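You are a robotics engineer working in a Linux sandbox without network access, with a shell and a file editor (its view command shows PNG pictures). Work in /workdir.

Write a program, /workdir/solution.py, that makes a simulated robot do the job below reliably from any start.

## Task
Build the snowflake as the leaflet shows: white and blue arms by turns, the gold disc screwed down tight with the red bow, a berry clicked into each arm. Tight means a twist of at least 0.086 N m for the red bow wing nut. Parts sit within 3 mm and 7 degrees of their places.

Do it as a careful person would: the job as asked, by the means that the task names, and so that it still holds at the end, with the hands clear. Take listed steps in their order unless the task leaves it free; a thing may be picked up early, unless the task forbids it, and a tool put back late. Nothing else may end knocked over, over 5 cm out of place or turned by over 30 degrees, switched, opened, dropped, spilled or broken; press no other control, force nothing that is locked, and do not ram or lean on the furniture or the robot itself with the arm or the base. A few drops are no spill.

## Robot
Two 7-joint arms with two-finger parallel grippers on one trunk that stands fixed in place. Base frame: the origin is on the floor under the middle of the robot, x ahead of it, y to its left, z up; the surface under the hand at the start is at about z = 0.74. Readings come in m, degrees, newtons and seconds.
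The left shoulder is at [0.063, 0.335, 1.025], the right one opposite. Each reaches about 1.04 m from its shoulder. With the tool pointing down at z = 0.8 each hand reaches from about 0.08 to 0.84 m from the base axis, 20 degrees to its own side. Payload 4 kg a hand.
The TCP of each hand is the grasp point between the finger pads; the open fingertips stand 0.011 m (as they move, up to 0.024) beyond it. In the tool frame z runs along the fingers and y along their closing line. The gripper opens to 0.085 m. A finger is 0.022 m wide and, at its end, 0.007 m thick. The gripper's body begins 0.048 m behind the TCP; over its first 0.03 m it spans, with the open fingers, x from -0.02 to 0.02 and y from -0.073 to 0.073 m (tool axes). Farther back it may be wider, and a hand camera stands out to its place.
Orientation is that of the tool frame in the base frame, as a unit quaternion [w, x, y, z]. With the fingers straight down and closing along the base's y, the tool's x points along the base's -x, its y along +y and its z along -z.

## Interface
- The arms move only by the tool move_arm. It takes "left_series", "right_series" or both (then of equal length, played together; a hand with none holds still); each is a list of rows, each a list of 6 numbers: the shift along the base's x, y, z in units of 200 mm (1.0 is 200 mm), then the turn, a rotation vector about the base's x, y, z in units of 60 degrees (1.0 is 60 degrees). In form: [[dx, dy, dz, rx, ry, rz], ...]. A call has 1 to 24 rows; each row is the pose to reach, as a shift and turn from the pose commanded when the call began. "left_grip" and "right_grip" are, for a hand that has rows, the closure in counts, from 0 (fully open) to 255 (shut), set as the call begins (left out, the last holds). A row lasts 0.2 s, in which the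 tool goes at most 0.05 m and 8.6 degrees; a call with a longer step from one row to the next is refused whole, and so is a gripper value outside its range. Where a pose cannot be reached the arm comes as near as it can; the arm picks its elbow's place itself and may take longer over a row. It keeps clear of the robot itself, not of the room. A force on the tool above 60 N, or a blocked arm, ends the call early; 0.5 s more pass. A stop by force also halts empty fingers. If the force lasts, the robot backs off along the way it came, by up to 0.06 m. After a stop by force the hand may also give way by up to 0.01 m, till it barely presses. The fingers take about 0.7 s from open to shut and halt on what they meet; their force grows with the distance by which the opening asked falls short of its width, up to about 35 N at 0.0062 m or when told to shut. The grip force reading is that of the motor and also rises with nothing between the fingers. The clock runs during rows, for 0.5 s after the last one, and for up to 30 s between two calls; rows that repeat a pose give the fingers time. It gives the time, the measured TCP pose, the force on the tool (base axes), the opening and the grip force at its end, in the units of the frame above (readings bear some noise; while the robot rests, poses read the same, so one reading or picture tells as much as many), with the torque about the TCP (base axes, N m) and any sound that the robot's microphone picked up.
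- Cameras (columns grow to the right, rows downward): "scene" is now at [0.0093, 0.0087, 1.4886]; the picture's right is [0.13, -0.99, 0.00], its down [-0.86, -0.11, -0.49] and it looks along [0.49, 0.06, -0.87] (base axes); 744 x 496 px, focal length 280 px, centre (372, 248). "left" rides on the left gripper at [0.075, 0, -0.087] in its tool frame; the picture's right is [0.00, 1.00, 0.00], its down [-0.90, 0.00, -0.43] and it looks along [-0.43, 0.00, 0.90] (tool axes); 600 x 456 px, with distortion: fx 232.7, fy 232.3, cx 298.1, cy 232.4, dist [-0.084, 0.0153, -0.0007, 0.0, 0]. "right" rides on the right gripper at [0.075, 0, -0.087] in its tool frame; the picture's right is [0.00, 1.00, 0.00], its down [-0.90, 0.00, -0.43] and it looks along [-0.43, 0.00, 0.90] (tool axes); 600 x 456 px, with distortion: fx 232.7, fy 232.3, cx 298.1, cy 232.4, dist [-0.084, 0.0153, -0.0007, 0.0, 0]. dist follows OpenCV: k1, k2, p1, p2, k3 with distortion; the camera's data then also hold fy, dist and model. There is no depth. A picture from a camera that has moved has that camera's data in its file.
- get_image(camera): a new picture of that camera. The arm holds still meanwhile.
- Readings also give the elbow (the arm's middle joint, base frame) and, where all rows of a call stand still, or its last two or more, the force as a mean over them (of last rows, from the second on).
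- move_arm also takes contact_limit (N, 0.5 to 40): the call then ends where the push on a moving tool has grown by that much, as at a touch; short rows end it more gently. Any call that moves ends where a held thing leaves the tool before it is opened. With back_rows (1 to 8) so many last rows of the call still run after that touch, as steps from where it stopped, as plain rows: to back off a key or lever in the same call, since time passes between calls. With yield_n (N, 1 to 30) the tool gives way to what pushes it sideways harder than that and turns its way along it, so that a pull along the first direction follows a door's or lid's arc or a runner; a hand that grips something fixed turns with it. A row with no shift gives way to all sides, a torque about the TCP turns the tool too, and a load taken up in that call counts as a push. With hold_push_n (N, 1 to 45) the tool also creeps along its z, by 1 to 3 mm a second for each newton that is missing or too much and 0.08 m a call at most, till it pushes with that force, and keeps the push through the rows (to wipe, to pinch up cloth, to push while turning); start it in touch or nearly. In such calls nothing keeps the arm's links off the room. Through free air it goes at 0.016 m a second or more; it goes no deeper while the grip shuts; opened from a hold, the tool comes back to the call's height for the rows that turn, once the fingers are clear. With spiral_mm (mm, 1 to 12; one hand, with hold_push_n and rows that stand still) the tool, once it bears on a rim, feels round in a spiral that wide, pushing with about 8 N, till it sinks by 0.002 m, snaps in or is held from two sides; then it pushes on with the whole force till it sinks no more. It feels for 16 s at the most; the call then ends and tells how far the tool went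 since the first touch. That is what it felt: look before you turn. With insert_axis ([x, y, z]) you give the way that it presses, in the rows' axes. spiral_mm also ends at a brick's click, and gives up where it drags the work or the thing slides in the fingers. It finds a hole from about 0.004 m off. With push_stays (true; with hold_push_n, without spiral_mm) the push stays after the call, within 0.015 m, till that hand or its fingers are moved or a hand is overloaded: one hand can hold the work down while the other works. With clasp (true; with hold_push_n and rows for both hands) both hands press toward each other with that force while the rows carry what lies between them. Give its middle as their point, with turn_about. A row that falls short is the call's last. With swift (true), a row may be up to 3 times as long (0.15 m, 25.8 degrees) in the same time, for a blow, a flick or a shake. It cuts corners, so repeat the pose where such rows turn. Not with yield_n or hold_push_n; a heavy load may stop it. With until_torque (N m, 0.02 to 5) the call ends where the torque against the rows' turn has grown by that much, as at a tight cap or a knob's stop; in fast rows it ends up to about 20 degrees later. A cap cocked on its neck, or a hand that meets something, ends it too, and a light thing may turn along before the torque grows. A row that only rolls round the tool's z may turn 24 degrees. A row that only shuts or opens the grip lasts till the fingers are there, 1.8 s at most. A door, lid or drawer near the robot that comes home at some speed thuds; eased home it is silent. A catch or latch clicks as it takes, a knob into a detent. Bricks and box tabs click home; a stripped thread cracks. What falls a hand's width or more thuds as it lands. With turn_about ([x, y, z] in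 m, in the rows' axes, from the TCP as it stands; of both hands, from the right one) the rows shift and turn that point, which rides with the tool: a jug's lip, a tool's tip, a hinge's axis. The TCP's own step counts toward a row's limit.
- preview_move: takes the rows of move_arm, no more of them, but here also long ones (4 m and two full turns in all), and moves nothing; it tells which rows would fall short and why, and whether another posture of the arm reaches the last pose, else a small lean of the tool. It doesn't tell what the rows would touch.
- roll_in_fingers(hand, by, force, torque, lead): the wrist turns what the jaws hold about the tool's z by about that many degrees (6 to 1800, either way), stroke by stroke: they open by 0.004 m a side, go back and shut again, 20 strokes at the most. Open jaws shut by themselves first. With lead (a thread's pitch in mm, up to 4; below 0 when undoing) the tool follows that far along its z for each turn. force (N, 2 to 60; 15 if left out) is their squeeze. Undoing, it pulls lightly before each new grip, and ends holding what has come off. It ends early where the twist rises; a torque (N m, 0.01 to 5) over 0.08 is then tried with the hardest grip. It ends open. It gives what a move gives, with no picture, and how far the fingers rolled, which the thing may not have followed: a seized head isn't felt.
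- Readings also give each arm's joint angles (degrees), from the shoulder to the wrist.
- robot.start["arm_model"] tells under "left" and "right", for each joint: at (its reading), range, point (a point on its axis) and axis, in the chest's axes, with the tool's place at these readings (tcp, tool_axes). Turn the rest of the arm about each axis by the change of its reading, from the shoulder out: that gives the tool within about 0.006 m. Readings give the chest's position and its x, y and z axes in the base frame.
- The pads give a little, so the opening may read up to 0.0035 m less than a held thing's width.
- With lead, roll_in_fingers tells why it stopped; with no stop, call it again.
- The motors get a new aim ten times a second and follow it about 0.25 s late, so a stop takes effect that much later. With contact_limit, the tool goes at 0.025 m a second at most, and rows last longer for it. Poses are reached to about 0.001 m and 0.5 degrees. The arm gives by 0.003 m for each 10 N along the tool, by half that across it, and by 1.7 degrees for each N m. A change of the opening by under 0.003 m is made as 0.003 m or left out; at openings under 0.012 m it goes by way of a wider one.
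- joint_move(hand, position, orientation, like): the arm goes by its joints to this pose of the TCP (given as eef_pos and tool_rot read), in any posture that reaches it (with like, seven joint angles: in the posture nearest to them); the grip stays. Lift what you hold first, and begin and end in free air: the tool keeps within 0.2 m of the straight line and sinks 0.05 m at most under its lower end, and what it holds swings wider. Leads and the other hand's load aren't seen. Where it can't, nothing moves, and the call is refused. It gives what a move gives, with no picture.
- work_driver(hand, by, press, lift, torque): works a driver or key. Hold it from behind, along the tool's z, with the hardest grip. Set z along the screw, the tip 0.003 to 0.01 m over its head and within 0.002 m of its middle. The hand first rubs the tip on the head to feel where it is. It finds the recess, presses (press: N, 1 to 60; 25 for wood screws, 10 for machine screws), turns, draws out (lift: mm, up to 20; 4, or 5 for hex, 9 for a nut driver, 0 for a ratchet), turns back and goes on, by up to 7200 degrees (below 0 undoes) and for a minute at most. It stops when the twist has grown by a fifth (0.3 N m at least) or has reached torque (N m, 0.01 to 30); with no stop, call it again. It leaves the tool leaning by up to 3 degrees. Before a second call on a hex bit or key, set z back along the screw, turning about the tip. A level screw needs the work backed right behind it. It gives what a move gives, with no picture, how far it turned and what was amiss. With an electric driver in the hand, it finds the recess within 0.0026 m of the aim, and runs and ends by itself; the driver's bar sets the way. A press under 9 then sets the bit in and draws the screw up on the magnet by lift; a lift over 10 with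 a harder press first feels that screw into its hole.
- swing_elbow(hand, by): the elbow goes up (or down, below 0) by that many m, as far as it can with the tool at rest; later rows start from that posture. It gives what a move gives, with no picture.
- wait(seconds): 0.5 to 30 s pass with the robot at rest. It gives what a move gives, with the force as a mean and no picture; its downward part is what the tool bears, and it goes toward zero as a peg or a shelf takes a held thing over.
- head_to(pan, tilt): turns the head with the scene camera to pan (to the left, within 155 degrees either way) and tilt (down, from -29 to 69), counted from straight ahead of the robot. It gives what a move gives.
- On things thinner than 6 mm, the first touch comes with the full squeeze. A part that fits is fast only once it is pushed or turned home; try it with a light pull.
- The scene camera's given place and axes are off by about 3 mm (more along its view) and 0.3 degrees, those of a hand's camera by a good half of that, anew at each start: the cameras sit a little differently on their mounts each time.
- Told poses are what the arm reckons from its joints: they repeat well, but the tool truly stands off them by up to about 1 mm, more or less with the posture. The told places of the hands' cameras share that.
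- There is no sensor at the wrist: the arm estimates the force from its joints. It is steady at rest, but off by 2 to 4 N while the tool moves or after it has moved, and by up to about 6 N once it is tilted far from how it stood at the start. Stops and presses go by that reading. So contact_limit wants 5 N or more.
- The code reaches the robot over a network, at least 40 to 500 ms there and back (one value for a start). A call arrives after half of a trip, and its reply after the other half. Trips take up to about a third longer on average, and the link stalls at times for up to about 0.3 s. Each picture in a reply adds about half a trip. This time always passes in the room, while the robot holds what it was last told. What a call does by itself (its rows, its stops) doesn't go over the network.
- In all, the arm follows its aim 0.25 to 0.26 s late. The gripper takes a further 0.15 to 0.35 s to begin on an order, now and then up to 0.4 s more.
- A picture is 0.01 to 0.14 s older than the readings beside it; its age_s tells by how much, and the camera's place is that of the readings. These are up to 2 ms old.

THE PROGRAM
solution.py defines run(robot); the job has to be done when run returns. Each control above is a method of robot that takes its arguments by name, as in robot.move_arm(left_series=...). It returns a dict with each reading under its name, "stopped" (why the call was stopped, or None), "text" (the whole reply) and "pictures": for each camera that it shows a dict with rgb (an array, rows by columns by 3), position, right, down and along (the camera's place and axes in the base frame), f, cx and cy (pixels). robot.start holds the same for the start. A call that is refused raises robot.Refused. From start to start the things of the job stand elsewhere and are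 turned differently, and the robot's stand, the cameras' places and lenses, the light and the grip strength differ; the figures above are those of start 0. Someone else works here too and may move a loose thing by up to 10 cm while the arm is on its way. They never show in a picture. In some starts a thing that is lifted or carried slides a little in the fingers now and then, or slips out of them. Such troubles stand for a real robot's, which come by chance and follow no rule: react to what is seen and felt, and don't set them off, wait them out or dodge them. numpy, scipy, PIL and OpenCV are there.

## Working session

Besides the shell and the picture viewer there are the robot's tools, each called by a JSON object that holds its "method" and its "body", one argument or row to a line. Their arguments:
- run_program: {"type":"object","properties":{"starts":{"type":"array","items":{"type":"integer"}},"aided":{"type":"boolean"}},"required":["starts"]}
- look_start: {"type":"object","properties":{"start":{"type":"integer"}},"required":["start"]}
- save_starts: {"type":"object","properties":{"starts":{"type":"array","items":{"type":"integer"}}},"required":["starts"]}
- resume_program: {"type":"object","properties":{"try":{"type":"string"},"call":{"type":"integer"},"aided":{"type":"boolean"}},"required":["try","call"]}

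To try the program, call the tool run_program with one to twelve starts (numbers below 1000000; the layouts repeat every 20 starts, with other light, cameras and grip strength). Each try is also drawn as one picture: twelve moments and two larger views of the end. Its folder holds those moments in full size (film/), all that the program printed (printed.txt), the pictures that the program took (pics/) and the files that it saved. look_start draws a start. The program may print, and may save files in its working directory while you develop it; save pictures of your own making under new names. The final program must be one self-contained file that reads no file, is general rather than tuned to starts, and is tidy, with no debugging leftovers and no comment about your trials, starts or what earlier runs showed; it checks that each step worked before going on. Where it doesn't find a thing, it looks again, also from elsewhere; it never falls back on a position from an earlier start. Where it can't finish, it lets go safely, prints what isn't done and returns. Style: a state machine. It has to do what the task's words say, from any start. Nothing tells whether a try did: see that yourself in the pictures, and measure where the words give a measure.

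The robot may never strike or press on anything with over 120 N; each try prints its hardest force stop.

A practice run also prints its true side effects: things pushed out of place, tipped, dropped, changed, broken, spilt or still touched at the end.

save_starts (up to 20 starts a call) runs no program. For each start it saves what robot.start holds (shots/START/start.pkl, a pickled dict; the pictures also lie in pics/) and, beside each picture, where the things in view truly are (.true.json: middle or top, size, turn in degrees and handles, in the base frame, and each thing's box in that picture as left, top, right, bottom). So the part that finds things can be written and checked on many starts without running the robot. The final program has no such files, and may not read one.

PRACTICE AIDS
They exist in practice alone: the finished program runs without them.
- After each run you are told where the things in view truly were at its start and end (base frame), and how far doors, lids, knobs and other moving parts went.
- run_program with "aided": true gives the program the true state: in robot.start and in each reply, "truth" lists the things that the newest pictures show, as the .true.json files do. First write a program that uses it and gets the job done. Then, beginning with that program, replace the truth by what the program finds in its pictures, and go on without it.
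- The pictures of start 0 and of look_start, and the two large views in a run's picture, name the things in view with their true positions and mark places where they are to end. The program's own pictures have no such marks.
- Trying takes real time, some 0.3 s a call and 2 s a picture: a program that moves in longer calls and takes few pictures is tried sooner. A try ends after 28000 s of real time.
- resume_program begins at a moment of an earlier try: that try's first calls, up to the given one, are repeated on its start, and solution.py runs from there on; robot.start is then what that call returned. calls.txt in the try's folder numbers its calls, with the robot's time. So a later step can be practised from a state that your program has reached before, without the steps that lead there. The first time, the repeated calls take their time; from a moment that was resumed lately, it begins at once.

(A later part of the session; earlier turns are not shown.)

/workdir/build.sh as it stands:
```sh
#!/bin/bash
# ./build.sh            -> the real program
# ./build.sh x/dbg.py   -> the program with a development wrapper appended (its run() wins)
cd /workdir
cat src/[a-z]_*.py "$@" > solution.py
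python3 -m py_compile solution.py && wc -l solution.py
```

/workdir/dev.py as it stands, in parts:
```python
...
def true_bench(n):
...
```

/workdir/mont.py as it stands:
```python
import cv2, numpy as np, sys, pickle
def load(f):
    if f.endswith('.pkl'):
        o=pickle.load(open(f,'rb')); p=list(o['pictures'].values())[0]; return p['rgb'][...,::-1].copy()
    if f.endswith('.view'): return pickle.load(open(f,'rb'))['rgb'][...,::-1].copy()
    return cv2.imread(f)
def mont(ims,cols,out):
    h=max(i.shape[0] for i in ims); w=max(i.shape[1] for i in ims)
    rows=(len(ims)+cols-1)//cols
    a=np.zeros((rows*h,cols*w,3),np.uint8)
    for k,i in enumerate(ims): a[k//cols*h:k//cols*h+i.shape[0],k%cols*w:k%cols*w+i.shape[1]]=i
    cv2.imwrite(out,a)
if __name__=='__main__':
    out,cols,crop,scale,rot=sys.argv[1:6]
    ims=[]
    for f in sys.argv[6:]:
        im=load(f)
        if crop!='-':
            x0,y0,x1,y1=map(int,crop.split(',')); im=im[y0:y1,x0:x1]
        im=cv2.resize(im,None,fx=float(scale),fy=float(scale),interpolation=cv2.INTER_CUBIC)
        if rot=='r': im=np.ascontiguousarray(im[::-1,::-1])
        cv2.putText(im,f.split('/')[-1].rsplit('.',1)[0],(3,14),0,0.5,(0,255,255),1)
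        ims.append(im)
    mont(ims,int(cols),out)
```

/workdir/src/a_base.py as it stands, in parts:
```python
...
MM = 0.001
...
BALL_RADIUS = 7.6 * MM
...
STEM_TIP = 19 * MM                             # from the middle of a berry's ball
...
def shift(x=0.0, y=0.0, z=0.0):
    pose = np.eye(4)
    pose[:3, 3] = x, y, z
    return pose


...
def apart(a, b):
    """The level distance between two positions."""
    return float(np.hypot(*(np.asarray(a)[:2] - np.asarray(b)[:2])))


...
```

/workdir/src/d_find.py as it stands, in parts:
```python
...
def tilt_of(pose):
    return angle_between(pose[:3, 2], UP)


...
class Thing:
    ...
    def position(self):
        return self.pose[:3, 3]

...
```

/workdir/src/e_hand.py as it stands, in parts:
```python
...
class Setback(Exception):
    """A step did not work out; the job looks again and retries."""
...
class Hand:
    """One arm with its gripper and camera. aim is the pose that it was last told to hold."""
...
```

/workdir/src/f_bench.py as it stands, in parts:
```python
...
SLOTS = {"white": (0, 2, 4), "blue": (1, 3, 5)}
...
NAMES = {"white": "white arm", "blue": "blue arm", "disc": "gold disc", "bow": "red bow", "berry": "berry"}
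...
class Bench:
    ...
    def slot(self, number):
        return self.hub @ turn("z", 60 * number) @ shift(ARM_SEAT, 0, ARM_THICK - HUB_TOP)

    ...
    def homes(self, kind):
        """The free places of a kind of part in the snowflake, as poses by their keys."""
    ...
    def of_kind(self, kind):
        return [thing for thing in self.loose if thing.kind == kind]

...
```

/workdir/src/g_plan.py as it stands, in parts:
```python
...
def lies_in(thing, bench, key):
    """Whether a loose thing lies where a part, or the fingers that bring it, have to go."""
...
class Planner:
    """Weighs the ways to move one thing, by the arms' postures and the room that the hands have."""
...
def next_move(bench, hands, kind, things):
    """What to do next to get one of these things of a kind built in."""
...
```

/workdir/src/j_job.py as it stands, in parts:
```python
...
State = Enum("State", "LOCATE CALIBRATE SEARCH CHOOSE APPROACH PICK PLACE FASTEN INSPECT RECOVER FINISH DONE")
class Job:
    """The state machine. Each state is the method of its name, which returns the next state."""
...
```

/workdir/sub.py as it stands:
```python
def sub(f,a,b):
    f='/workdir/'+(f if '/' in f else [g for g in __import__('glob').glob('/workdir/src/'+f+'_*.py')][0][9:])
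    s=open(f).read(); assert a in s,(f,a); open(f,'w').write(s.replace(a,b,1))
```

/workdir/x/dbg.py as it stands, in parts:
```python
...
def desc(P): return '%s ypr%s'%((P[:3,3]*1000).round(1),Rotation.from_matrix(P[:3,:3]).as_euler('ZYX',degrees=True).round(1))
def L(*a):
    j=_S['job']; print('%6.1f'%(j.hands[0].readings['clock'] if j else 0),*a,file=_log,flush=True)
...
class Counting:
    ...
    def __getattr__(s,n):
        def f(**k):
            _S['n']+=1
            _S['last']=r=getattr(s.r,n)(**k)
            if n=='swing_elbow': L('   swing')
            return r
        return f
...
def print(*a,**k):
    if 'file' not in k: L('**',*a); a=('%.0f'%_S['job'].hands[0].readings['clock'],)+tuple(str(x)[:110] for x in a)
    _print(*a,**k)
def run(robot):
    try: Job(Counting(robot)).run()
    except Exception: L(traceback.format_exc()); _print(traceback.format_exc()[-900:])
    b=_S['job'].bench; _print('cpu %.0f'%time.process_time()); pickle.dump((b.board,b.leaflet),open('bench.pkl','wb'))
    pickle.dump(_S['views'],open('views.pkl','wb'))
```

View /workdir/o.png

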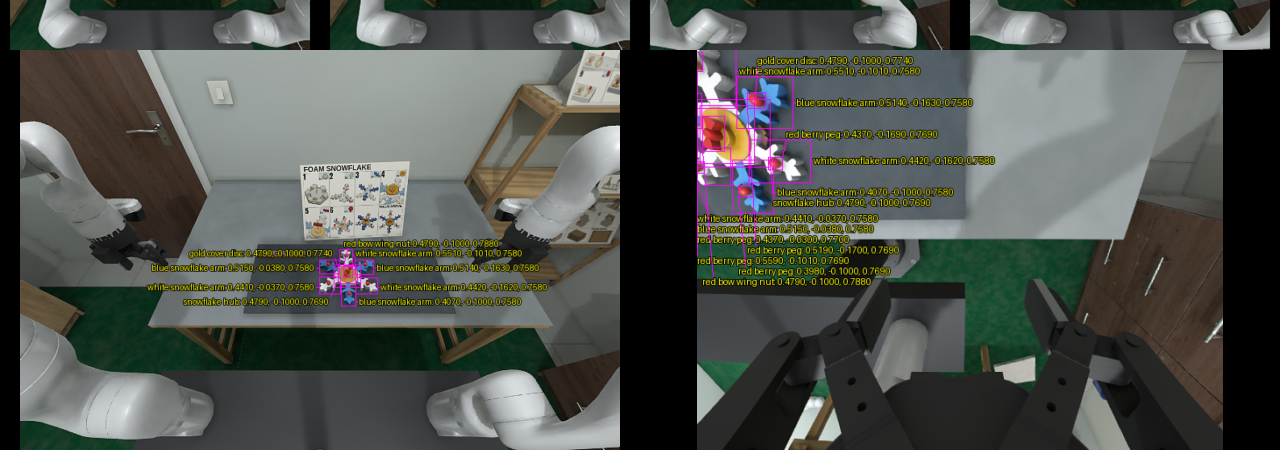

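```bash
cd /workdir; cp -r src old/src_033; cat > x/p7.py <<'EOF'
import sys; sys.path.insert(0,'/workdir')
from sub import sub
sub('g','''    ball = [0, 0, BALL_RADIUS + 0.5 * MM]
    dip = min''','''    if tilt_of(thing.pose) < 30:
        return [(shift(z=STEM_TIP),) * 2 + (0.0,)]
    ball = [0, 0, BALL_RADIUS + 0.5 * MM]
    dip = min''')
sub('g','''def attitudes(thing, true):''','''def obstacles(bench, kind, things):
    """The fewest loose things that have to give way, so that one of these things of a kind can be built in."""
    return min(([thing for thing in bench.loose if lies_in(thing, bench, key) and [thing] != things]
                for key in bench.homes(kind)), key=len)


def attitudes(thing, true):''')
sub('g','''    in_the_way = min(([thing for thing in bench.loose if lies_in(thing, bench, key) and [thing] != things]
                      for key in bench.homes(kind)), key=len)
    if in_the_way:
        planners = [Planner(bench, hands, thing) for thing in in_the_way]
''','''    planners = [Planner(bench, hands, thing) for thing in obstacles(bench, kind, things)] or planners
''')
sub('j','''        self.plan, self.looks = next_move(bench, self.hands, kind, bench.of_kind(kind)), 0
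        if self.plan.thing:
            return State.APPROACH
        thing = min(bench.of_kind(kind), key=lambda thing: thing.troubles)
''','''        things = bench.of_kind(kind)
        self.plan, self.looks = next_move(bench, self.hands, kind, things), 0
        if self.plan.thing:
            return State.APPROACH
        thing = min(obstacles(bench, kind, things) + things, key=lambda thing: thing.troubles)
''')
sub('j','''        if thing.troubles > 2:
            raise Setback(f"there is no way to take the {NAMES[kind]}")''','''        if thing.troubles > 2:
            raise Setback(f"there is no way to take the {NAMES[thing.kind]}")''')
EOF
./py x/p7.py; f=$(ls shots/0/pics/*scene*.true.json | head -1); python3 -c "
import json,sys
t=json.load(open('$f')); print({k:v for k,v in t.items() if k!='things'})
for x in t['things'][:6]: print(x)"; cat src/c_shape.py | sed -n 1,306p
```

```text
{'time_s': 0.0}
{'name': 'white snowflake arm', 'centre': [0.359, 0.386, 0.749], 'size': [0.049, 0.093, 0.018], 'yaw': 97.0, 'tilt': 0, 'foot_top_z': [0.74, 0.758], 'box': [253, 239, 271, 269]}
{'name': 'blue snowflake arm', 'centre': [0.36, 0.235, 0.758], 'size': [0.049, 0.093, 0.018], 'yaw': -90.0, 'tilt': 0, 'foot_top_z': [0.749, 0.767], 'box': [302, 244, 320, 274]}
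{'name': 'white snowflake arm', 'centre': [0.36, 0.165, 0.758], 'size': [0.049, 0.093, 0.018], 'yaw': -90.0, 'tilt': 0, 'foot_top_z': [0.749, 0.767], 'box': [326, 246, 343, 277]}
{'name': 'blue snowflake arm', 'centre': [0.346, -0.116, 0.758], 'size': [0.049, 0.093, 0.018], 'yaw': -147.0, 'tilt': 0, 'foot_top_z': [0.749, 0.767], 'box': [415, 266, 446, 287]}
{'name': 'white snowflake arm', 'centre': [0.359, -0.235, 0.758], 'size': [0.049, 0.093, 0.018], 'yaw': -90.0, 'tilt': 0, 'foot_top_z': [0.749, 0.767], 'box': [464, 262, 484, 294]}
{'name': 'blue snowflake arm', 'centre': [0.318, -0.333, 0.758], 'size': [0.049, 0.093, 0.018], 'yaw': -173.0, 'tilt': 0, 'foot_top_z': [0.749, 0.767], 'box': [493, 286, 529, 305]}
# ---------------------------------------------------------------- the parts' shapes

# Colour mixes that are high on a part and fall across its edge.
WHITE = (0.34, 0.33, 0.33)
BLUE = (-0.7, 0.0, 1.0)
GOLD = (0.6, 0.4, -1.0)
RED = (1.0, -1.25, 0.25)
PINK = (0.4, -1.4, 1.0)
WOOD = (0.2, 0.8, -0.9)
DARK = (-0.34, -0.33, -0.33)
ANY = None          # a step in any colour, either way


@dataclass
class Edges:
    """Points on a part's edges, with the way along the edge and the way out of the part."""
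    points: np.ndarray
    along: np.ndarray
    outward: np.ndarray
    mix: tuple

    def where(self, keep):
        return Edges(self.points[keep], self.along[keep], self.outward[keep], self.mix)


def outline_edges(outline, z, mix, step=1.2 * MM):
    """The edges of a level face whose outline runs counter-clockwise."""
    points, along = [], []
    for a, b in zip(outline, np.roll(outline, -1, 0)):
        length = np.linalg.norm(b - a)
        count = int((length - 1.2 * MM) / step) + 1
        for s in length / 2 + (np.arange(count) - (count - 1) / 2) * step:
            points.append([*(a + (b - a) * s / length), z])
            along.append([*(b - a) / length, 0.0])
    return Edges(np.array(points), np.array(along), np.cross(along, UP), mix)


def circle_edges(radius, z, mix, count, hole=False, x=0.0):
    radial = ring(1.0, 0.0, count)
    return Edges(radial * radius + [x, 0, z], np.cross(UP, radial), -radial if hole else radial, mix)


def outline_seen_from(eye, pieces, mix, step=0.9 * MM):
    """The edges along which a union of convex pieces stands out, as seen from eye."""
    way = unit(np.vstack(pieces).mean(0) - eye)
    right = unit(np.cross(way, np.eye(3)[np.argmin(abs(way))]))
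    axes = np.array([right, np.cross(way, right)]).T

    def picture(points):
        return ((points - eye) @ axes / ((points - eye) @ way)[:, None] * 1000).astype(np.float32)

    corners = [piece[cv2.convexHull(picture(piece), returnPoints=False)[:, 0]] for piece in pieces]
    points, along, outward = [], [], []
    for k, hull in enumerate(corners):
        sides = np.roll(hull, -1, 0) - hull
        counts = np.maximum(np.round(np.linalg.norm(sides, axis=1) / step), 1).astype(int)
        side = np.repeat(np.arange(len(hull)), counts)
        share = np.concatenate([(np.arange(n) + 0.5) / n for n in counts])
        mine = hull[side] + sides[side] * share[:, None]
        normal = unit(np.cross(sides[side], mine - eye))
        normal *= np.sign(np.sum(normal * (mine - hull.mean(0)), 1))[:, None]
        keep = np.ones(len(mine), bool)
        probe = picture(mine + normal * 0.8 * MM)
        for other in corners[:k] + corners[k + 1:]:
            a = picture(other)
            e, d = np.roll(a, -1, 0) - a, probe[:, None] - a
            cross = e[:, 0] * d[..., 1] - e[:, 1] * d[..., 0]
            keep &= ~((cross >= 0).all(1) | (cross <= 0).all(1))
        points.append(mine[keep])
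        along.append(unit(sides[side])[keep])
        outward.append(normal[keep])
    return Edges(np.vstack(points), np.vstack(along), np.vstack(outward), mix)


def mirrored(half):
    """A whole outline in metres from its left half in mm, listed from tail to tip."""
    half = np.array(half, float)
    return np.vstack([half * [1, -1], half[half[:, 1] > 0][::-1]]) * MM


class Shape:
    """A part's edges to find it by and its convex pieces, in its own frame."""
    fixed_edges = ()
    pieces = ()

    def edges(self, eye):
        return self.fixed_edges


class ArmShape(Shape):
    """x runs to the tip; the origin lies on the top face between the long branches' ends."""
    OUTLINE = mirrored([
        (-44.2, 10.55), (-26.9, 6.0), (-26.9, 8), (-12.1, 8), (-3.5, 22.9), (0, 24.35), (3.3, 22.95),
        (4.85, 18.9), (-1.45, 8), (2.8, 8.1), (6.15, 10.4), (10.7, 11.15), (15, 10.2), (17.9, 8.05),
        (22.6, 8.05), (27.8, 17.05), (31.2, 18.35), (34.45, 16.95), (36, 13.1), (33.1, 8), (35.8, 8.3),
        (48.4, 0)])

    def __init__(self, mix, squash=1.0):
        self.mix = mix
        outline = self.OUTLINE * [1, squash]
        hole = circle_edges(2.9 * MM, 0, mix, 16, hole=True, x=ARM_HOLE)
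        hole.points[:, 1] *= squash
        self.fixed_edges = [outline_edges(outline, 0, mix), hole]
        count = len(outline)
        spans = [[0, 1], [2, 3, 14, 20, 21], [9, 10, 11, 12, 13]]
        groups = [span + [count - 1 - i for i in span] for span in spans]
        for branch in ([3, 4, 5, 6, 7, 8], [14, 15, 16, 17, 18, 19]):
            groups += [branch, [count - 1 - i for i in branch]]
        self.pieces = [prism(outline[group], -ARM_THICK + (4 * MM if k == 0 else 0), 0)
                       for k, group in enumerate(groups)]


class HubShape(Shape):
    """The origin lies on the top face at the stud; x runs through a slot."""

    def __init__(self):
        sector = np.array([(42, -6.55, 0), (24.4, -11.25, 0), (24.4, 11.25, 0), (42, 6.55, 0),
                           (42, 24.25, 0)]) * MM
        self.outline = np.vstack([apply(turn("z", 60 * k), sector) for k in range(6)])[:, :2]
        self.fixed_edges = [outline_edges(self.outline, 0, WHITE)]
        self.pieces = [prism(self.outline[4::5], -HUB_TOP, 0),
                       np.vstack([ring(3 * MM, 0, 8), ring(3 * MM, STUD_TOP - HUB_TOP, 8)])]

    def rim(self):
        """The hub with only its outer edges, which stay in sight when its slots are filled."""
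        edges = self.fixed_edges[0]
        radial = np.sum(edges.points * edges.outward, 1)
        shape = Shape()
        shape.fixed_edges = [edges.where((radial > 41 * MM) & (np.linalg.norm(edges.points, axis=1) > 43.2 * MM))]
        shape.pieces = self.pieces
        return shape


class DiscShape(Shape):
    """The origin lies in the middle of the underside."""

    def __init__(self):
        self.pieces = [np.vstack([ring(DISC_RADIUS, 0, 72), ring(DISC_RADIUS, 3 * MM, 72)]),
                       np.vstack([ring(BOSS_WIDTH / 2, 3 * MM), ring(BOSS_WIDTH / 2, DISC_HEIGHT)])]
        self.hole = circle_edges(3.2 * MM, DISC_HEIGHT, GOLD, 24, hole=True)

    def edges(self, eye):
        return [outline_seen_from(eye, self.pieces, GOLD, 3 * MM), self.hole]


class BowShape(Shape):
    """The origin lies at the mouth of the thread, z along the thread and x along the wings."""

    def __init__(self):
        wing = np.array([(6, -2.7), (19.1, -7.3), (20.7, -5.2), (20.7, 5.2), (19.1, 7.3), (6, 2.7)]) * MM
        knot = np.vstack([ring(7.2 * MM, 0), ring(7.2 * MM, 11 * MM), ring(5.3 * MM, BOW_HEIGHT)])
        self.pieces = [knot] + [prism(wing * sign, 0, 12.5 * MM) for sign in (1, -1)]

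    def edges(self, eye):
        return [outline_seen_from(eye, self.pieces, RED)]


class BerryShape(Shape):
    """The origin lies in the middle of the ball, and the stem runs along -z."""

    def __init__(self):
        lifts = np.radians(np.arange(-75, 90, 30))
        ball = np.vstack([ring(BALL_RADIUS * np.cos(a), BALL_RADIUS * np.sin(a), 12) for a in lifts])
        self.stem = np.vstack([ring(STEM_RADIUS, -BERRY_SEAT, 16), ring(STEM_RADIUS, 1.4 * MM - STEM_TIP, 16),
                               ring(STEM_RADIUS - 1.1 * MM, -STEM_TIP, 16)])
        self.pieces = [ball, self.stem]
        sides = np.repeat([[0, 1.0, 0], [0, -1.0, 0]], 5, 0)
        depths = np.tile(np.linspace(10.5 * MM, STEM_TIP - 1.5 * MM, 5), 2)
        self.flanks = Edges(sides * STEM_RADIUS - np.outer(depths, UP), np.tile(UP, (10, 1)), sides, WOOD)

    def edges(self, eye):
        way, distance = unit(eye), np.linalg.norm(eye)
        radial = apply(turn_onto(UP, way + 1e-6), ring(1.0, 0.0, 48))
        lean = BALL_RADIUS / distance
        outward = radial * np.sqrt(1 - lean ** 2) + way * lean
        ball = Edges(outward * BALL_RADIUS, np.cross(way, radial), outward, RED)
        stem = outline_seen_from(eye, [self.stem], WOOD, 0.6 * MM)
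        sight = unit(stem.points - eye)
        off_ball = np.linalg.norm(np.cross(sight, eye), axis=1) > BALL_RADIUS + 0.8 * MM
        return [ball.where(outward[:, 2] > -0.55), stem.where(off_ball & (stem.points[:, 2] < -9.5 * MM))]


class BoardShape(Shape):
    """The work board with its berry rack; the origin lies on the top face under the hub."""

    def __init__(self):
        self.fixed_edges = [outline_edges(rectangle(*BOARD_BOX), 0, DARK, 12 * MM)]
        self.pieces = [box(*BOARD_BOX, -BOARD_THICK, 0), box(*RACK_BOX, 0, RACK_TOP)]


class LeafletShape(Shape):
    """A card that leans back on a stand; the origin lies in the middle of its foot, x to its back."""

    def __init__(self):
        depth, width, height = LEAFLET_SIZE
        foot, run = shift(-depth / 2, 0, 5 * MM), [LEAFLET_LEAN, height - 5 * MM]
        corners = rectangle(0, np.hypot(*run), -width / 2, width / 2)
        face, lean = outline_edges(corners, 0, WHITE, 20 * MM), turn("y", -heading(run))
        self.fixed_edges = [Edges(apply(foot @ lean, face.points), apply(lean, face.along),
                                  apply(lean, face.outward), WHITE)]
        self.pieces = [box(LEAFLET_LEAN * k / 16 - depth / 2, depth / 2, -width / 2, width / 2,
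                           height * k / 16, height * (k + 1) / 16) for k in range(16)]


class AnyColour(Shape):
    """A shape whose colour is not to be relied on, as in the hand's shadow or in a glare."""

    def __init__(self, shape):
        self.shape = shape

    def edges(self, eye):
        return [replace(edges, mix=ANY) for edges in self.shape.edges(eye)]


ARMS = {"white": ArmShape(WHITE), "blue": ArmShape(BLUE)}
HUB, DISC, BOW, BERRY = HubShape(), DiscShape(), BowShape(), BerryShape()
BOARD, LEAFLET = BoardShape(), LeafletShape()
SHAPES = {**ARMS, "disc": DISC, "bow": BOW, "berry": BERRY}
CLOUDS = {kind: surface(shape.pieces, 4 * MM) for kind, shape in SHAPES.items()}


# ---------------------------------------------------------------- fitting a shape to pictures

@dataclass
class Fit:
    pose: np.ndarray
    match: float        # the share of the edge points in sight that have an edge right at them
    seen: float         # the share of the edge points that are in sight
    matches: list       # match for each group of edges

    def good(self, match=0.6, seen=0.3):
        return self.match >= match and self.seen >= seen


def search_edges(view, edges, pose, reach, hidden):
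    """Looks across each projected edge point for the three strongest steps in colour.

    Returns how the points move across their edges with the pose, and the steps' offsets in pixels.
    """
    points = apply(pose, edges.points)
    pixels = view.project(points)
    shown = view.shows(pixels, hidden) if len(points) else np.zeros(0, bool)
    points, pixels = points[shown], pixels[shown]
    slope = np.stack([view.project(points + step) - pixels for step in np.eye(3) * 1e-5], -1) / 1e-5
    along = unit(np.einsum("nij,nj->ni", slope, edges.along[shown] @ pose[:3, :3].T))
    outward = np.einsum("nij,nj->ni", slope, edges.outward[shown] @ pose[:3, :3].T)
    across = along[:, ::-1] * [1, -1]
    across *= np.sign(np.sum(across * outward, 1))[:, None]
    steps = np.arange(-reach - 1.25, reach + 1.3, 0.25)
    lines = pixels[:, None] + steps[:, None] * across[:, None]
    mixes = [edges.mix] if edges.mix else [(0.6, 0, 0), (0, 0.6, 0), (0, 0, 0.6)]
    profiles = np.array([sum(sample(view.channel(mix), lines + k * along[:, None]) for k in (-0.7, 0, 0.7)) / 3
                         for mix in mixes])
    falls, steps = profiles[..., :-8] - profiles[..., 8:], steps[4:-4]
    fall = falls[0] if edges.mix else np.linalg.norm(falls, axis=0)
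    before, here, after = fall[:, :-2], fall[:, 1:-1], fall[:, 2:]
    peak = (here >= before) & (here > after) & (here > 7) & (here > 0.3 * fall.max(1, keepdims=True, initial=0))
    exact = steps[1:-1] + 0.125 * (before - after) / np.minimum(before - 2 * here + after, -1e-6)
    best = np.argsort(-here * peak, axis=1)[:, :3]
    offsets = np.take_along_axis(np.where(peak, exact, 1e3), best, 1)
    pull = np.einsum("ni,nij->nj", across, slope)
    jacobian = np.c_[pull * MM, np.cross(points - pose[:3, 3], pull) * np.pi / 180, np.ones(len(points))]
    return jacobian, offsets


def fit(views, shape, start, slack, reaches=(6, 4, 2.5, 1.5), hidden=None, prior=None):
    """Moves a shape from the pose start till its edges lie on those of the pictures.

    slack tells how far the pose may lie from prior (start, if there is none): in mm along the
    base axes and in degrees about them. hidden holds a mask for each view, else the fingers hide.
    """
    pose, bloom = start.copy(), 0.0
    prior = start if prior is None else prior
    stiffness = 1 / np.r_[slack, 0.15] ** 2
    hidden = hidden or [None] * len(views)
    for reach in reaches:
        found, total = [], 0
        for view, mask in zip(views, hidden):
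            for edges in shape.edges(apply(inverse(pose), view.eye)):
                found.append(search_edges(view, edges, pose, reach, mask))
                total += len(edges.points)
        jacobian, offsets = (np.vstack(part) for part in zip(*found))
        if len(offsets) < 8:
            return Fit(pose, 0.0, 0.0, [0.0] * len(found))
        gone = np.r_[(pose - prior)[:3, 3] / MM, turn_between(prior, pose), 0.0]
        step = np.r_[np.zeros(6), bloom]
        for width in np.geomspace(reach * 0.6, max(reach * 0.2, 0.35), 6):
            misses = offsets - (jacobian @ step)[:, None]
            miss = misses[np.arange(len(misses)), abs(misses).argmin(1)]
            weight = (abs(miss) < 100) / (1 + (miss / width) ** 2) ** 2 / max(width, 0.6) ** 2
            normal = jacobian.T @ (jacobian * weight[:, None]) + np.diag(stiffness)
            step += np.linalg.solve(normal, jacobian.T @ (weight * miss) - stiffness * (gone + step))
        pose = placed(spin(step[3:6]) @ pose, pose[:3, 3] + step[:3] * MM)
        bloom = step[6]
    hit = abs(offsets - (jacobian @ step)[:, None]).min(1) < 0.7
    count = len(found) // len(views)
    group = np.repeat(np.arange(len(found)) % count, [len(part[1]) for part in found])
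    matches = np.bincount(group, hit, count) / np.maximum(np.bincount(group, minlength=count), 1)
    return Fit(pose, float(hit.mean()), len(hit) / total, list(matches))


def best_fit(views, shape, starts, slack, **options):
    fits = [fit(views, shape, start, slack, **options) for start in starts]
    return max(fits, key=lambda f: f.match * np.sqrt(f.seen))
```

```bash
cd /workdir; cat > x/t24.py <<'EOF'
import sys; sys.path.insert(0,'/workdir')
from dev import *
st=pickle.load(open('shots/0/start.pkl','rb'))
class R: pass
hands=[Hand(R(),n,dict(st)) for n in ('left','right')]
for h in hands: h.aim=h.parking
B=true_bench(100)
B.loose=[t for t in B.loose if t.kind not in SLOTS or t.position[1]<-.3]
B.loose=[t for t in B.loose if apart(t.position,[.421,-.081])>.01]
for k in range(5): B.built['arm',k]=Thing('white' if k%2==0 else 'blue',B.slot(k))
B.loose.append(Thing('berry',shift(.466,-.049,.768),.2))
t=time.time(); p=next_move(B,hands,'blue',B.of_kind('blue')); print(time.time()-t,p.cost,p.thing and p.thing.kind,p.key,p.place is not None and desc(p.place))
B.loose.pop()
t=time.time(); p=next_move(B,hands,'blue',B.of_kind('blue')); print(time.time()-t,p.cost,p.thing and p.thing.kind,p.key,p.place is not None and desc(p.place))
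EOF
./py x/t24.py 2>&1 | grep -v Warn
python3 - <<'EOF'
s=open('/workdir/x/dbg.py').read()
s=s.replace('''def run(robot):
    try: Job(Counting(robot)).run()''','''def judge(robot):
    if 'truth' not in robot.start: return
    robot.head_to(pan=0,tilt=55); T=robot.get_image(camera='scene')['truth']
    if isinstance(T,dict): T=T.get('things',T)
    pickle.dump((robot.start['truth'],T),open('truth.pkl','wb'))
def run(robot):
    try: Job(Counting(robot)).run(); judge(robot)''')
s=s.replace('''            if n=='swing_elbow': L('   swing')''','''            if n=='swing_elbow': L('   swing')
            if n=='get_image' and 'truth' in r: _S.setdefault('truths',[]).append((_S['n'],r['clock'],r['truth']))''')
s=s.replace('''    pickle.dump(_S['views'],open('views.pkl','wb'))''','''    pickle.dump(_S['views'],open('views.pkl','wb')); pickle.dump(_S.get('truths'),open('truths.pkl','wb'))''')
open('/workdir/x/dbg.py','w').write(s)
EOF
./build.sh x/dbg.py
```

```text
5.036870002746582 4.526800026561851 berry None [ 393. -165.  768.] rv[0. 0. 0.]
0.04318952560424805 5.470365546080171 blue ('arm', 5) [413.   -60.62 767.  ] rv[-60.   0.   0.]
2248 solution.py
```

{"method": "run_program", "body": {
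  "starts": [100,120,121,123,124,125,126,130,134,135,137,138],
  "aided": true
}}

```text
start 100: the program crashed; ended at 18 s after 8 calls; force stops 0; side effects: none; picture: runs/034_start100/film.png
truly, at the start (base frame, m): white snowflake arm middle [0.359, 0.386, 0.749], turned 97.0 degrees; blue snowflake arm middle [0.36, 0.235, 0.758], turned -90.0 degrees; white snowflake arm middle [0.36, 0.165, 0.758], turned -90.0 degrees; blue snowflake arm middle [0.346, -0.116, 0.758], turned -147.0 degrees; white snowflake arm middle [0.359, -0.235, 0.758], turned -90.0 degrees; blue snowflake arm middle [0.318, -0.333, 0.758], turned -173.0 degrees; gold cover disc middle [0.48, -0.19, 0.756], turned -90.0 degrees; red berry peg middle [0.464, 0.376, 0.746], turned 86.0 degrees; red berry peg middle [0.502, 0.276, 0.757], turned 70.0 degrees; red berry peg middle [0.58, 0.321, 0.746], turned -148.0 degrees; red berry peg middle [0.476, -0.054, 0.757], turned -78.0 degrees; red berry peg middle [0.416, -0.079, 0.757], turned 156.0 degrees; red berry peg middle [0.478, 0.175, 0.765], turned -90.0 degrees; red bow wing nut middle [0.501, -0.264, 0.756], turned 73.0 degrees; snowflake leaflet middle [0.686, 0.003, 0.873], turned -101.0 degrees; snowflake hub middle [0.378, 0.0, 0.769], turned -90.0 degrees
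truly, at the end (base frame, m): white snowflake arm middle [0.359, 0.386, 0.749], turned 97.0 degrees; blue snowflake arm middle [0.36, 0.235, 0.758], turned -90.0 degrees; white snowflake arm middle [0.36, 0.165, 0.758], turned -90.0 degrees; blue snowflake arm middle [0.346, -0.116, 0.758], turned -147.0 degrees; white snowflake arm middle [0.359, -0.235, 0.758], turned -90.0 degrees; blue snowflake arm middle [0.318, -0.333, 0.758], turned -173.0 degrees; gold cover disc middle [0.48, -0.19, 0.756], turned -90.0 degrees; red berry peg middle [0.464, 0.376, 0.746], turned 86.0 degrees; red berry peg middle [0.502, 0.276, 0.757], turned 70.0 degrees; red berry peg middle [0.58, 0.321, 0.746], turned -148.0 degrees; red berry peg middle [0.476, -0.054, 0.757], turned -78.0 degrees; red berry peg middle [0.416, -0.079, 0.757], turned 156.0 degrees; red berry peg middle [0.478, 0.175, 0.765], turned -90.0 degrees; red bow wing nut middle [0.501, -0.264, 0.756], turned 73.0 degrees
Traceback (most recent call last):
  File "solution.py", line 2245, in run
    try: Job(Counting(robot)).run(); judge(robot)
         ~~~~~~~~~~~~~~~~~~~~~~~~^^
  File "solution.py", line 1927, in run
    state = getattr(self, state.name.lower())()
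  File "solution.py", line 2192, in g
    r=f(*a,**k)
  File "solution.py", line 1945, in locate
    view = View(self.robot.get_image(camera="scene")["pictures"]["scene"])
                ~~~~~~~~~~~~~~~~~~~~^^^^^^^^^^^^^^^^
  File "solution.py", line 2232, in f
    if n=='get_image' and 'truth' in r: _S.setdefault('truths',[]).append((_S['n'],r['clock'],r['truth']))
                                                                                   ~^^^^^^^^^
KeyError: 'clock'

cpu 1
Traceback (most recent call last):
  File "solution.py", line 2247, in run
    b=_S['job'].bench; _print('cpu %.0f'%time.process_time()); pickle.dump((b.board,b.leaflet),open('bench.pkl','wb'))
                                                                            ^^^^^^^
AttributeError: 'NoneType' object has no attribute 'board'

start 120: the program crashed; ended at 15 s after 8 calls; force stops 0; side effects: none; picture: runs/034_start120/film.png
truly, at the start (base frame, m): white snowflake arm middle [0.359, 0.386, 0.749], turned 97.0 degrees; blue snowflake arm middle [0.36, 0.235, 0.758], turned -90.0 degrees; white snowflake arm middle [0.36, 0.165, 0.758], turned -90.0 degrees; blue snowflake arm middle [0.346, -0.116, 0.758], turned -147.0 degrees; white snowflake arm middle [0.359, -0.235, 0.758], turned -90.0 degrees; blue snowflake arm middle [0.318, -0.333, 0.758], turned -173.0 degrees; gold cover disc middle [0.48, -0.19, 0.756], turned -90.0 degrees; red berry peg middle [0.464, 0.376, 0.746], turned 86.0 degrees; red berry peg middle [0.502, 0.276, 0.757], turned 70.0 degrees; red berry peg middle [0.58, 0.321, 0.746], turned -148.0 degrees; red berry peg middle [0.476, -0.054, 0.757], turned -78.0 degrees; red berry peg middle [0.416, -0.079, 0.757],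 turned 156.0 degrees; red berry peg middle [0.478, 0.175, 0.765], turned -90.0 degrees; red bow wing nut middle [0.501, -0.264, 0.756], turned 73.0 degrees; snowflake hub middle [0.378, 0.0, 0.769], turned -90.0 degrees; snowflake work board middle [0.388, 0.0, 0.751], turned -90.0 degrees
truly, at the end (base frame, m): white snowflake arm middle [0.359, 0.386, 0.749], turned 97.0 degrees; blue snowflake arm middle [0.36, 0.235, 0.758], turned -90.0 degrees; white snowflake arm middle [0.36, 0.165, 0.758], turned -90.0 degrees; blue snowflake arm middle [0.346, -0.116, 0.758], turned -147.0 degrees; white snowflake arm middle [0.359, -0.235, 0.758], turned -90.0 degrees; blue snowflake arm middle [0.318, -0.333, 0.758], turned -173.0 degrees; gold cover disc middle [0.48, -0.19, 0.756], turned -90.0 degrees; red berry peg middle [0.464, 0.376, 0.746], turned 86.0 degrees; red berry peg middle [0.502, 0.276, 0.757], turned 70.0 degrees; red berry peg middle [0.58, 0.321, 0.746], turned -148.0 degrees; red berry peg middle [0.476, -0.054, 0.757], turned -78.0 degrees; red berry peg middle [0.416, -0.079, 0.757], turned 156.0 degrees; red berry peg middle [0.478, 0.175, 0.765], turned -90.0 degrees; red bow wing nut middle [0.501, -0.264, 0.756], turned 73.0 degrees
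Traceback (most recent call last):
  File "solution.py", line 2245, in run
    try: Job(Counting(robot)).run(); judge(robot)
         ~~~~~~~~~~~~~~~~~~~~~~~~^^
  File "solution.py", line 1927, in run
    state = getattr(self, state.name.lower())()
  File "solution.py", line 2192, in g
    r=f(*a,**k)
  File "solution.py", line 1945, in locate
    view = View(self.robot.get_image(camera="scene")["pictures"]["scene"])
                ~~~~~~~~~~~~~~~~~~~~^^^^^^^^^^^^^^^^
  File "solution.py", line 2232, in f
    if n=='get_image' and 'truth' in r: _S.setdefault('truths',[]).append((_S['n'],r['clock'],r['truth']))
                                                                                   ~^^^^^^^^^
KeyError: 'clock'

cpu 1
Traceback (most recent call last):
  File "solution.py", line 2247, in run
    b=_S['job'].bench; _print('cpu %.0f'%time.process_time()); pickle.dump((b.board,b.leaflet),open('bench.pkl','wb'))
                                                                            ^^^^^^^
AttributeError: 'NoneType' object has no attribute 'board'

start 121: the program crashed; ended at 16 s after 8 calls; force stops 0; side effects: none; picture: runs/034_start121/film.png
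truly, at the start (base frame, m): white snowflake arm middle [0.606, 0.245, 0.758], turned 49.0 degrees; blue snowflake arm middle [0.559, 0.135, 0.758], turned -90.0 degrees; white snowflake arm middle [0.559, 0.065, 0.758], turned -90.0 degrees; blue snowflake arm middle [0.522, -0.236, 0.758], turned -26.0 degrees; white snowflake arm middle [0.56, -0.335, 0.758], turned -90.0 degrees; blue snowflake arm middle [0.627, -0.472, 0.756], turned -142.0 degrees; gold cover disc middle [0.68, -0.29, 0.756], turned -90.0 degrees; red berry peg middle [0.645, 0.153, 0.757], turned 110.0 degrees; red berry peg middle [0.705, 0.204, 0.757], turned -63.0 degrees; red berry peg middle [0.751, 0.2, 0.746], turned -92.0 degrees; red berry peg middle [0.779, 0.141, 0.746], turned -4.0 degrees; red berry peg middle [0.678, 0.105, 0.765], turned -90.0 degrees; red berry peg middle [0.72, 0.113, 0.757], turned 162.0 degrees; red bow wing nut middle [0.646, -0.379, 0.756], turned 149.0 degrees; snowflake hub middle [0.578, -0.1, 0.769], turned -90.0 degrees; snowflake work board middle [0.588, -0.1, 0.751], turned -90.0 degrees
truly, at the end (base frame, m): white snowflake arm middle [0.606, 0.245, 0.758], turned 49.0 degrees; blue snowflake arm middle [0.559, 0.135, 0.758], turned -90.0 degrees; white snowflake arm middle [0.559, 0.065, 0.758], turned -90.0 degrees; blue snowflake arm middle [0.522, -0.236, 0.758], turned -26.0 degrees; white snowflake arm middle [0.56, -0.335, 0.758], turned -90.0 degrees; blue snowflake arm middle [0.627, -0.472, 0.756], turned -142.0 degrees; gold cover disc middle [0.68, -0.29, 0.756], turned -90.0 degrees; red berry peg middle [0.645, 0.153, 0.757], turned 110.0 degrees; red berry peg middle [0.705, 0.204, 0.757], turned -63.0 degrees; red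 berry peg middle [0.751, 0.2, 0.746], turned -92.0 degrees; red berry peg middle [0.779, 0.141, 0.746], turned -4.0 degrees; red berry peg middle [0.678, 0.105, 0.765], turned -90.0 degrees; red berry peg middle [0.72, 0.113, 0.757], turned 162.0 degrees; red bow wing nut middle [0.646, -0.379, 0.756], turned 149.0 degrees
Traceback (most recent call last):
  File "solution.py", line 2245, in run
    try: Job(Counting(robot)).run(); judge(robot)
         ~~~~~~~~~~~~~~~~~~~~~~~~^^
  File "solution.py", line 1927, in run
    state = getattr(self, state.name.lower())()
  File "solution.py", line 2192, in g
    r=f(*a,**k)
  File "solution.py", line 1945, in locate
    view = View(self.robot.get_image(camera="scene")["pictures"]["scene"])
                ~~~~~~~~~~~~~~~~~~~~^^^^^^^^^^^^^^^^
  File "solution.py", line 2232, in f
    if n=='get_image' and 'truth' in r: _S.setdefault('truths',[]).append((_S['n'],r['clock'],r['truth']))
                                                                                   ~^^^^^^^^^
KeyError: 'clock'

cpu 1
Traceback (most recent call last):
  File "solution.py", line 2247, in run
    b=_S['job'].bench; _print('cpu %.0f'%time.process_time()); pickle.dump((b.board,b.leaflet),open('bench.pkl','wb'))
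                                                                            ^^^^^^^
AttributeError: 'NoneType' object has no attribute 'board'

start 123: the program crashed; ended at 16 s after 8 calls; force stops 0; side effects: none; picture: runs/034_start123/film.png
truly, at the start (base frame, m): white snowflake arm middle [0.411, 0.297, 0.758], turned -10.0 degrees; blue snowflake arm middle [0.359, 0.185, 0.758], turned -90.0 degrees; white snowflake arm middle [0.36, 0.115, 0.758], turned -90.0 degrees; blue snowflake arm middle [0.311, -0.183, 0.758], turned 155.0 degrees; white snowflake arm middle [0.359, -0.285, 0.758], turned -90.0 degrees; blue snowflake arm middle [0.333, -0.372, 0.758], turned -123.0 degrees; gold cover disc middle [0.46, -0.249, 0.756], turned -173.0 degrees; red berry peg middle [0.288, 0.244, 0.757], turned -150.0 degrees; red berry peg middle [0.478, 0.245, 0.765], turned -90.0 degrees; red berry peg middle [0.559, 0.248, 0.746], turned -33.0 degrees; red berry peg middle [0.513, 0.199, 0.757], turned 38.0 degrees; red berry peg middle [0.478, 0.155, 0.765], turned -90.0 degrees; red berry peg middle [0.527, 0.162, 0.757], turned -37.0 degrees; red bow wing nut middle [0.442, -0.424, 0.752], turned -150.0 degrees; snowflake leaflet middle [0.696, -0.055, 0.873], turned -103.0 degrees; snowflake hub middle [0.378, -0.05, 0.769], turned -90.0 degrees
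truly, at the end (base frame, m): white snowflake arm middle [0.411, 0.297, 0.758], turned -10.0 degrees; blue snowflake arm middle [0.359, 0.185, 0.758], turned -90.0 degrees; white snowflake arm middle [0.36, 0.115, 0.758], turned -90.0 degrees; blue snowflake arm middle [0.311, -0.183, 0.758], turned 155.0 degrees; white snowflake arm middle [0.359, -0.285, 0.758], turned -90.0 degrees; blue snowflake arm middle [0.333, -0.372, 0.758], turned -123.0 degrees; gold cover disc middle [0.46, -0.249, 0.756], turned -173.0 degrees; red berry peg middle [0.288, 0.244, 0.757], turned -150.0 degrees; red berry peg middle [0.478, 0.245, 0.765], turned -90.0 degrees; red berry peg middle [0.559, 0.248, 0.746], turned -33.0 degrees; red berry peg middle [0.513, 0.199, 0.757], turned 38.0 degrees; red berry peg middle [0.478, 0.155, 0.765], turned -90.0 degrees; red berry peg middle [0.527, 0.162, 0.757], turned -37.0 degrees; red bow wing nut middle [0.442, -0.424, 0.752], turned -150.0 degrees
Traceback (most recent call last):
  File "solution.py", line 2245, in run
    try: Job(Counting(robot)).run(); judge(robot)
         ~~~~~~~~~~~~~~~~~~~~~~~~^^
  File "solution.py", line 1927, in run
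    state = getattr(self, state.name.lower())()
  File "solution.py", line 2192, in g
    r=f(*a,**k)
  File "solution.py", line 1945, in locate
    view = View(self.robot.get_image(camera="scene")["pictures"]["scene"])
                ~~~~~~~~~~~~~~~~~~~~^^^^^^^^^^^^^^^^
  File "solution.py", line 2232, in f
    if n=='get_image' and 'truth' in r: _S.setdefault('truths',[]).append((_S['n'],r['clock'],r['truth']))
                                                                                   ~^^^^^^^^^
KeyError: 'clock'

cpu 1
Traceback (most recent call last):
  File "solution.py", line 2247, in run
    b=_S['job'].bench; _print('cpu %.0f'%time.process_time()); pickle.dump((b.board,b.leaflet),open('bench.pkl','wb'))
                                                                            ^^^^^^^
AttributeError: 'NoneType' object has no attribute 'board'

start 124: the program crashed; ended at 17 s after 8 calls; force stops 0; side effects: none; picture: runs/034_start124/film.png
truly, at the start (base frame, m): white snowflake arm middle [0.396, 0.333, 0.753], turned 119.0 degrees; blue snowflake arm middle [0.359, 0.185, 0.758], turned -90.0 degrees; white snowflake arm middle [0.359, 0.115, 0.758], turned -90.0 degrees; blue snowflake arm middle [0.304, -0.162, 0.758], turned -10.0 degrees; white snowflake arm middle [0.36, -0.285, 0.758], turned -90.0 degrees; blue snowflake arm middle [0.425, -0.387, 0.758], turned -3.0 degrees; gold cover disc middle [0.48, -0.24, 0.756], turned -90.0 degrees; red berry peg middle [0.277, 0.181, 0.757], turned 151.0 degrees; red berry peg middle [0.478, 0.245, 0.765], turned -90.0 degrees; red berry peg middle [0.552, 0.244, 0.747], turned -172.0 degrees; red berry peg middle [0.478, 0.185, 0.765], turned -90.0 degrees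; red berry peg middle [0.434, 0.2, 0.757], turned 65.0 degrees; red berry peg middle [0.478, 0.125, 0.765], turned -90.0 degrees; red bow wing nut middle [0.318, -0.407, 0.756], turned -75.0 degrees; snowflake hub middle [0.378, -0.05, 0.769], turned -90.0 degrees; snowflake work board middle [0.388, -0.05, 0.751], turned -90.0 degrees
truly, at the end (base frame, m): white snowflake arm middle [0.396, 0.333, 0.753], turned 119.0 degrees; blue snowflake arm middle [0.359, 0.185, 0.758], turned -90.0 degrees; white snowflake arm middle [0.359, 0.115, 0.758], turned -90.0 degrees; blue snowflake arm middle [0.304, -0.162, 0.758], turned -10.0 degrees; white snowflake arm middle [0.36, -0.285, 0.758], turned -90.0 degrees; blue snowflake arm middle [0.425, -0.387, 0.758], turned -3.0 degrees; gold cover disc middle [0.48, -0.24, 0.756], turned -90.0 degrees; red berry peg middle [0.277, 0.181, 0.757], turned 151.0 degrees; red berry peg middle [0.478, 0.245, 0.765], turned -90.0 degrees; red berry peg middle [0.552, 0.244, 0.747], turned -172.0 degrees; red berry peg middle [0.478, 0.185, 0.765], turned -90.0 degrees; red berry peg middle [0.434, 0.2, 0.757], turned 65.0 degrees; red berry peg middle [0.478, 0.125, 0.765], turned -90.0 degrees; red bow wing nut middle [0.318, -0.407, 0.756], turned -75.0 degrees
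Traceback (most recent call last):
  File "solution.py", line 2245, in run
    try: Job(Counting(robot)).run(); judge(robot)
         ~~~~~~~~~~~~~~~~~~~~~~~~^^
  File "solution.py", line 1927, in run
    state = getattr(self, state.name.lower())()
  File "solution.py", line 2192, in g
    r=f(*a,**k)
  File "solution.py", line 1945, in locate
    view = View(self.robot.get_image(camera="scene")["pictures"]["scene"])
                ~~~~~~~~~~~~~~~~~~~~^^^^^^^^^^^^^^^^
  File "solution.py", line 2232, in f
    if n=='get_image' and 'truth' in r: _S.setdefault('truths',[]).append((_S['n'],r['clock'],r['truth']))
                                                                                   ~^^^^^^^^^
KeyError: 'clock'

cpu 1
Traceback (most recent call last):
  File "solution.py", line 2247, in run
    b=_S['job'].bench; _print('cpu %.0f'%time.process_time()); pickle.dump((b.board,b.leaflet),open('bench.pkl','wb'))
                                                                            ^^^^^^^
AttributeError: 'NoneType' object has no attribute 'board'

start 125: the program crashed; ended at 15 s after 8 calls; force stops 0; side effects: none; picture: runs/034_start125/film.png
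truly, at the start (base frame, m): white snowflake arm middle [0.277, 0.385, 0.758], turned -80.0 degrees; blue snowflake arm middle [0.359, 0.285, 0.758], turned -90.0 degrees; white snowflake arm middle [0.36, 0.215, 0.758], turned -90.0 degrees; blue snowflake arm middle [0.31, -0.068, 0.758], turned -54.0 degrees; white snowflake arm middle [0.359, -0.185, 0.758], turned -90.0 degrees; blue snowflake arm middle [0.279, -0.306, 0.758], turned 38.0 degrees; gold cover disc middle [0.48, -0.14, 0.756], turned -90.0 degrees; red berry peg middle [0.353, 0.431, 0.748], turned 43.0 degrees; red berry peg middle [0.53, 0.304, 0.757], turned -75.0 degrees; red berry peg middle [0.56, 0.329, 0.746], turned -162.0 degrees; red berry peg middle [0.515, 0.262, 0.757], turned 43.0 degrees; red berry peg middle [0.478, 0.255, 0.765], turned -90.0 degrees; red berry peg middle [0.478, 0.225, 0.765], turned -90.0 degrees; red bow wing nut middle [0.389, -0.319, 0.753], turned -150.0 degrees; snowflake hub middle [0.378, 0.05, 0.769], turned -90.0 degrees; snowflake work board middle [0.388, 0.05, 0.751], turned -90.0 degrees
truly, at the end (base frame, m): white snowflake arm middle [0.277, 0.385, 0.758], turned -80.0 degrees; blue snowflake arm middle [0.359, 0.285, 0.758], turned -90.0 degrees; white snowflake arm middle [0.36, 0.215, 0.758], turned -90.0 degrees; blue snowflake arm middle [0.31, -0.068, 0.758], turned -54.0 degrees; white snowflake arm middle [0.359, -0.185, 0.758], turned -90.0 degrees; blue snowflake arm middle [0.279, -0.306, 0.758], turned 38.0 degrees; gold cover disc middle [0.48, -0.14, 0.756], turned -90.0 degrees; red berry peg middle [0.353, 0.431, 0.748], turned 43.0 degrees; red berry peg middle [0.53, 0.304, 0.757], turned -75.0 degrees; red berry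 peg middle [0.56, 0.329, 0.746], turned -162.0 degrees; red berry peg middle [0.515, 0.262, 0.757], turned 43.0 degrees; red berry peg middle [0.478, 0.255, 0.765], turned -90.0 degrees; red berry peg middle [0.478, 0.225, 0.765], turned -90.0 degrees; red bow wing nut middle [0.389, -0.319, 0.753], turned -150.0 degrees
Traceback (most recent call last):
  File "solution.py", line 2245, in run
    try: Job(Counting(robot)).run(); judge(robot)
         ~~~~~~~~~~~~~~~~~~~~~~~~^^
  File "solution.py", line 1927, in run
    state = getattr(self, state.name.lower())()
  File "solution.py", line 2192, in g
    r=f(*a,**k)
  File "solution.py", line 1945, in locate
    view = View(self.robot.get_image(camera="scene")["pictures"]["scene"])
                ~~~~~~~~~~~~~~~~~~~~^^^^^^^^^^^^^^^^
  File "solution.py", line 2232, in f
    if n=='get_image' and 'truth' in r: _S.setdefault('truths',[]).append((_S['n'],r['clock'],r['truth']))
                                                                                   ~^^^^^^^^^
KeyError: 'clock'

cpu 1
Traceback (most recent call last):
  File "solution.py", line 2247, in run
    b=_S['job'].bench; _print('cpu %.0f'%time.process_time()); pickle.dump((b.board,b.leaflet),open('bench.pkl','wb'))
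                                                                            ^^^^^^^
AttributeError: 'NoneType' object has no attribute 'board'

start 126: the program crashed; ended at 17 s after 8 calls; force stops 0; side effects: none; picture: runs/034_start126/film.png
truly, at the start (base frame, m): white snowflake arm middle [0.492, 0.205, 0.758], turned 27.0 degrees; blue snowflake arm middle [0.459, 0.085, 0.758], turned -90.0 degrees; white snowflake arm middle [0.459, 0.015, 0.758], turned -90.0 degrees; blue snowflake arm middle [0.477, -0.283, 0.758], turned -84.0 degrees; white snowflake arm middle [0.46, -0.385, 0.758], turned -90.0 degrees; blue snowflake arm middle [0.364, -0.472, 0.758], turned 8.0 degrees; gold cover disc middle [0.58, -0.34, 0.756], turned -90.0 degrees; red berry peg middle [0.403, 0.196, 0.757], turned -158.0 degrees; red berry peg middle [0.666, 0.145, 0.746], turned 104.0 degrees; red berry peg middle [0.606, 0.139, 0.757], turned -139.0 degrees; red berry peg middle [0.578, 0.085, 0.765], turned -90.0 degrees; red berry peg middle [0.544, 0.085, 0.757], turned -176.0 degrees; red berry peg middle [0.481, -0.23, 0.757], turned -171.0 degrees; red bow wing nut middle [0.474, -0.46, 0.756], turned 129.0 degrees; snowflake hub middle [0.478, -0.15, 0.769], turned -90.0 degrees; snowflake work board middle [0.488, -0.15, 0.751], turned -90.0 degrees
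truly, at the end (base frame, m): white snowflake arm middle [0.492, 0.205, 0.758], turned 27.0 degrees; blue snowflake arm middle [0.459, 0.085, 0.758], turned -90.0 degrees; white snowflake arm middle [0.459, 0.015, 0.758], turned -90.0 degrees; blue snowflake arm middle [0.477, -0.283, 0.758], turned -84.0 degrees; white snowflake arm middle [0.46, -0.385, 0.758], turned -90.0 degrees; blue snowflake arm middle [0.364, -0.472, 0.758], turned 8.0 degrees; gold cover disc middle [0.58, -0.34, 0.756], turned -90.0 degrees; red berry peg middle [0.403, 0.196, 0.757], turned -158.0 degrees; red berry peg middle [0.666, 0.145, 0.746], turned 104.0 degrees; red berry peg middle [0.606, 0.139, 0.757], turned -139.0 degrees; red berry peg middle [0.578, 0.085, 0.765], turned -90.0 degrees; red berry peg middle [0.544, 0.085, 0.757], turned -176.0 degrees; red berry peg middle [0.481, -0.23, 0.757], turned -171.0 degrees; red bow wing nut middle [0.474, -0.46, 0.756], turned 129.0 degrees; snowflake hub middle [0.478, -0.15, 0.769], turned -90.0 degrees; snowflake work board middle [0.488, -0.15, 0.751], turned -90.0 degrees
Traceback (most recent call last):
  File "solution.py", line 2245, in run
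    try: Job(Counting(robot)).run(); judge(robot)
         ~~~~~~~~~~~~~~~~~~~~~~~~^^
  File "solution.py", line 1927, in run
    state = getattr(self, state.name.lower())()
  File "solution.py", line 2192, in g
    r=f(*a,**k)
  File "solution.py", line 1945, in locate
    view = View(self.robot.get_image(camera="scene")["pictures"]["scene"])
                ~~~~~~~~~~~~~~~~~~~~^^^^^^^^^^^^^^^^
  File "solution.py", line 2232, in f
    if n=='get_image' and 'truth' in r: _S.setdefault('truths',[]).append((_S['n'],r['clock'],r['truth']))
                                                                                   ~^^^^^^^^^
KeyError: 'clock'

cpu 1
Traceback (most recent call last):
  File "solution.py", line 2247, in run
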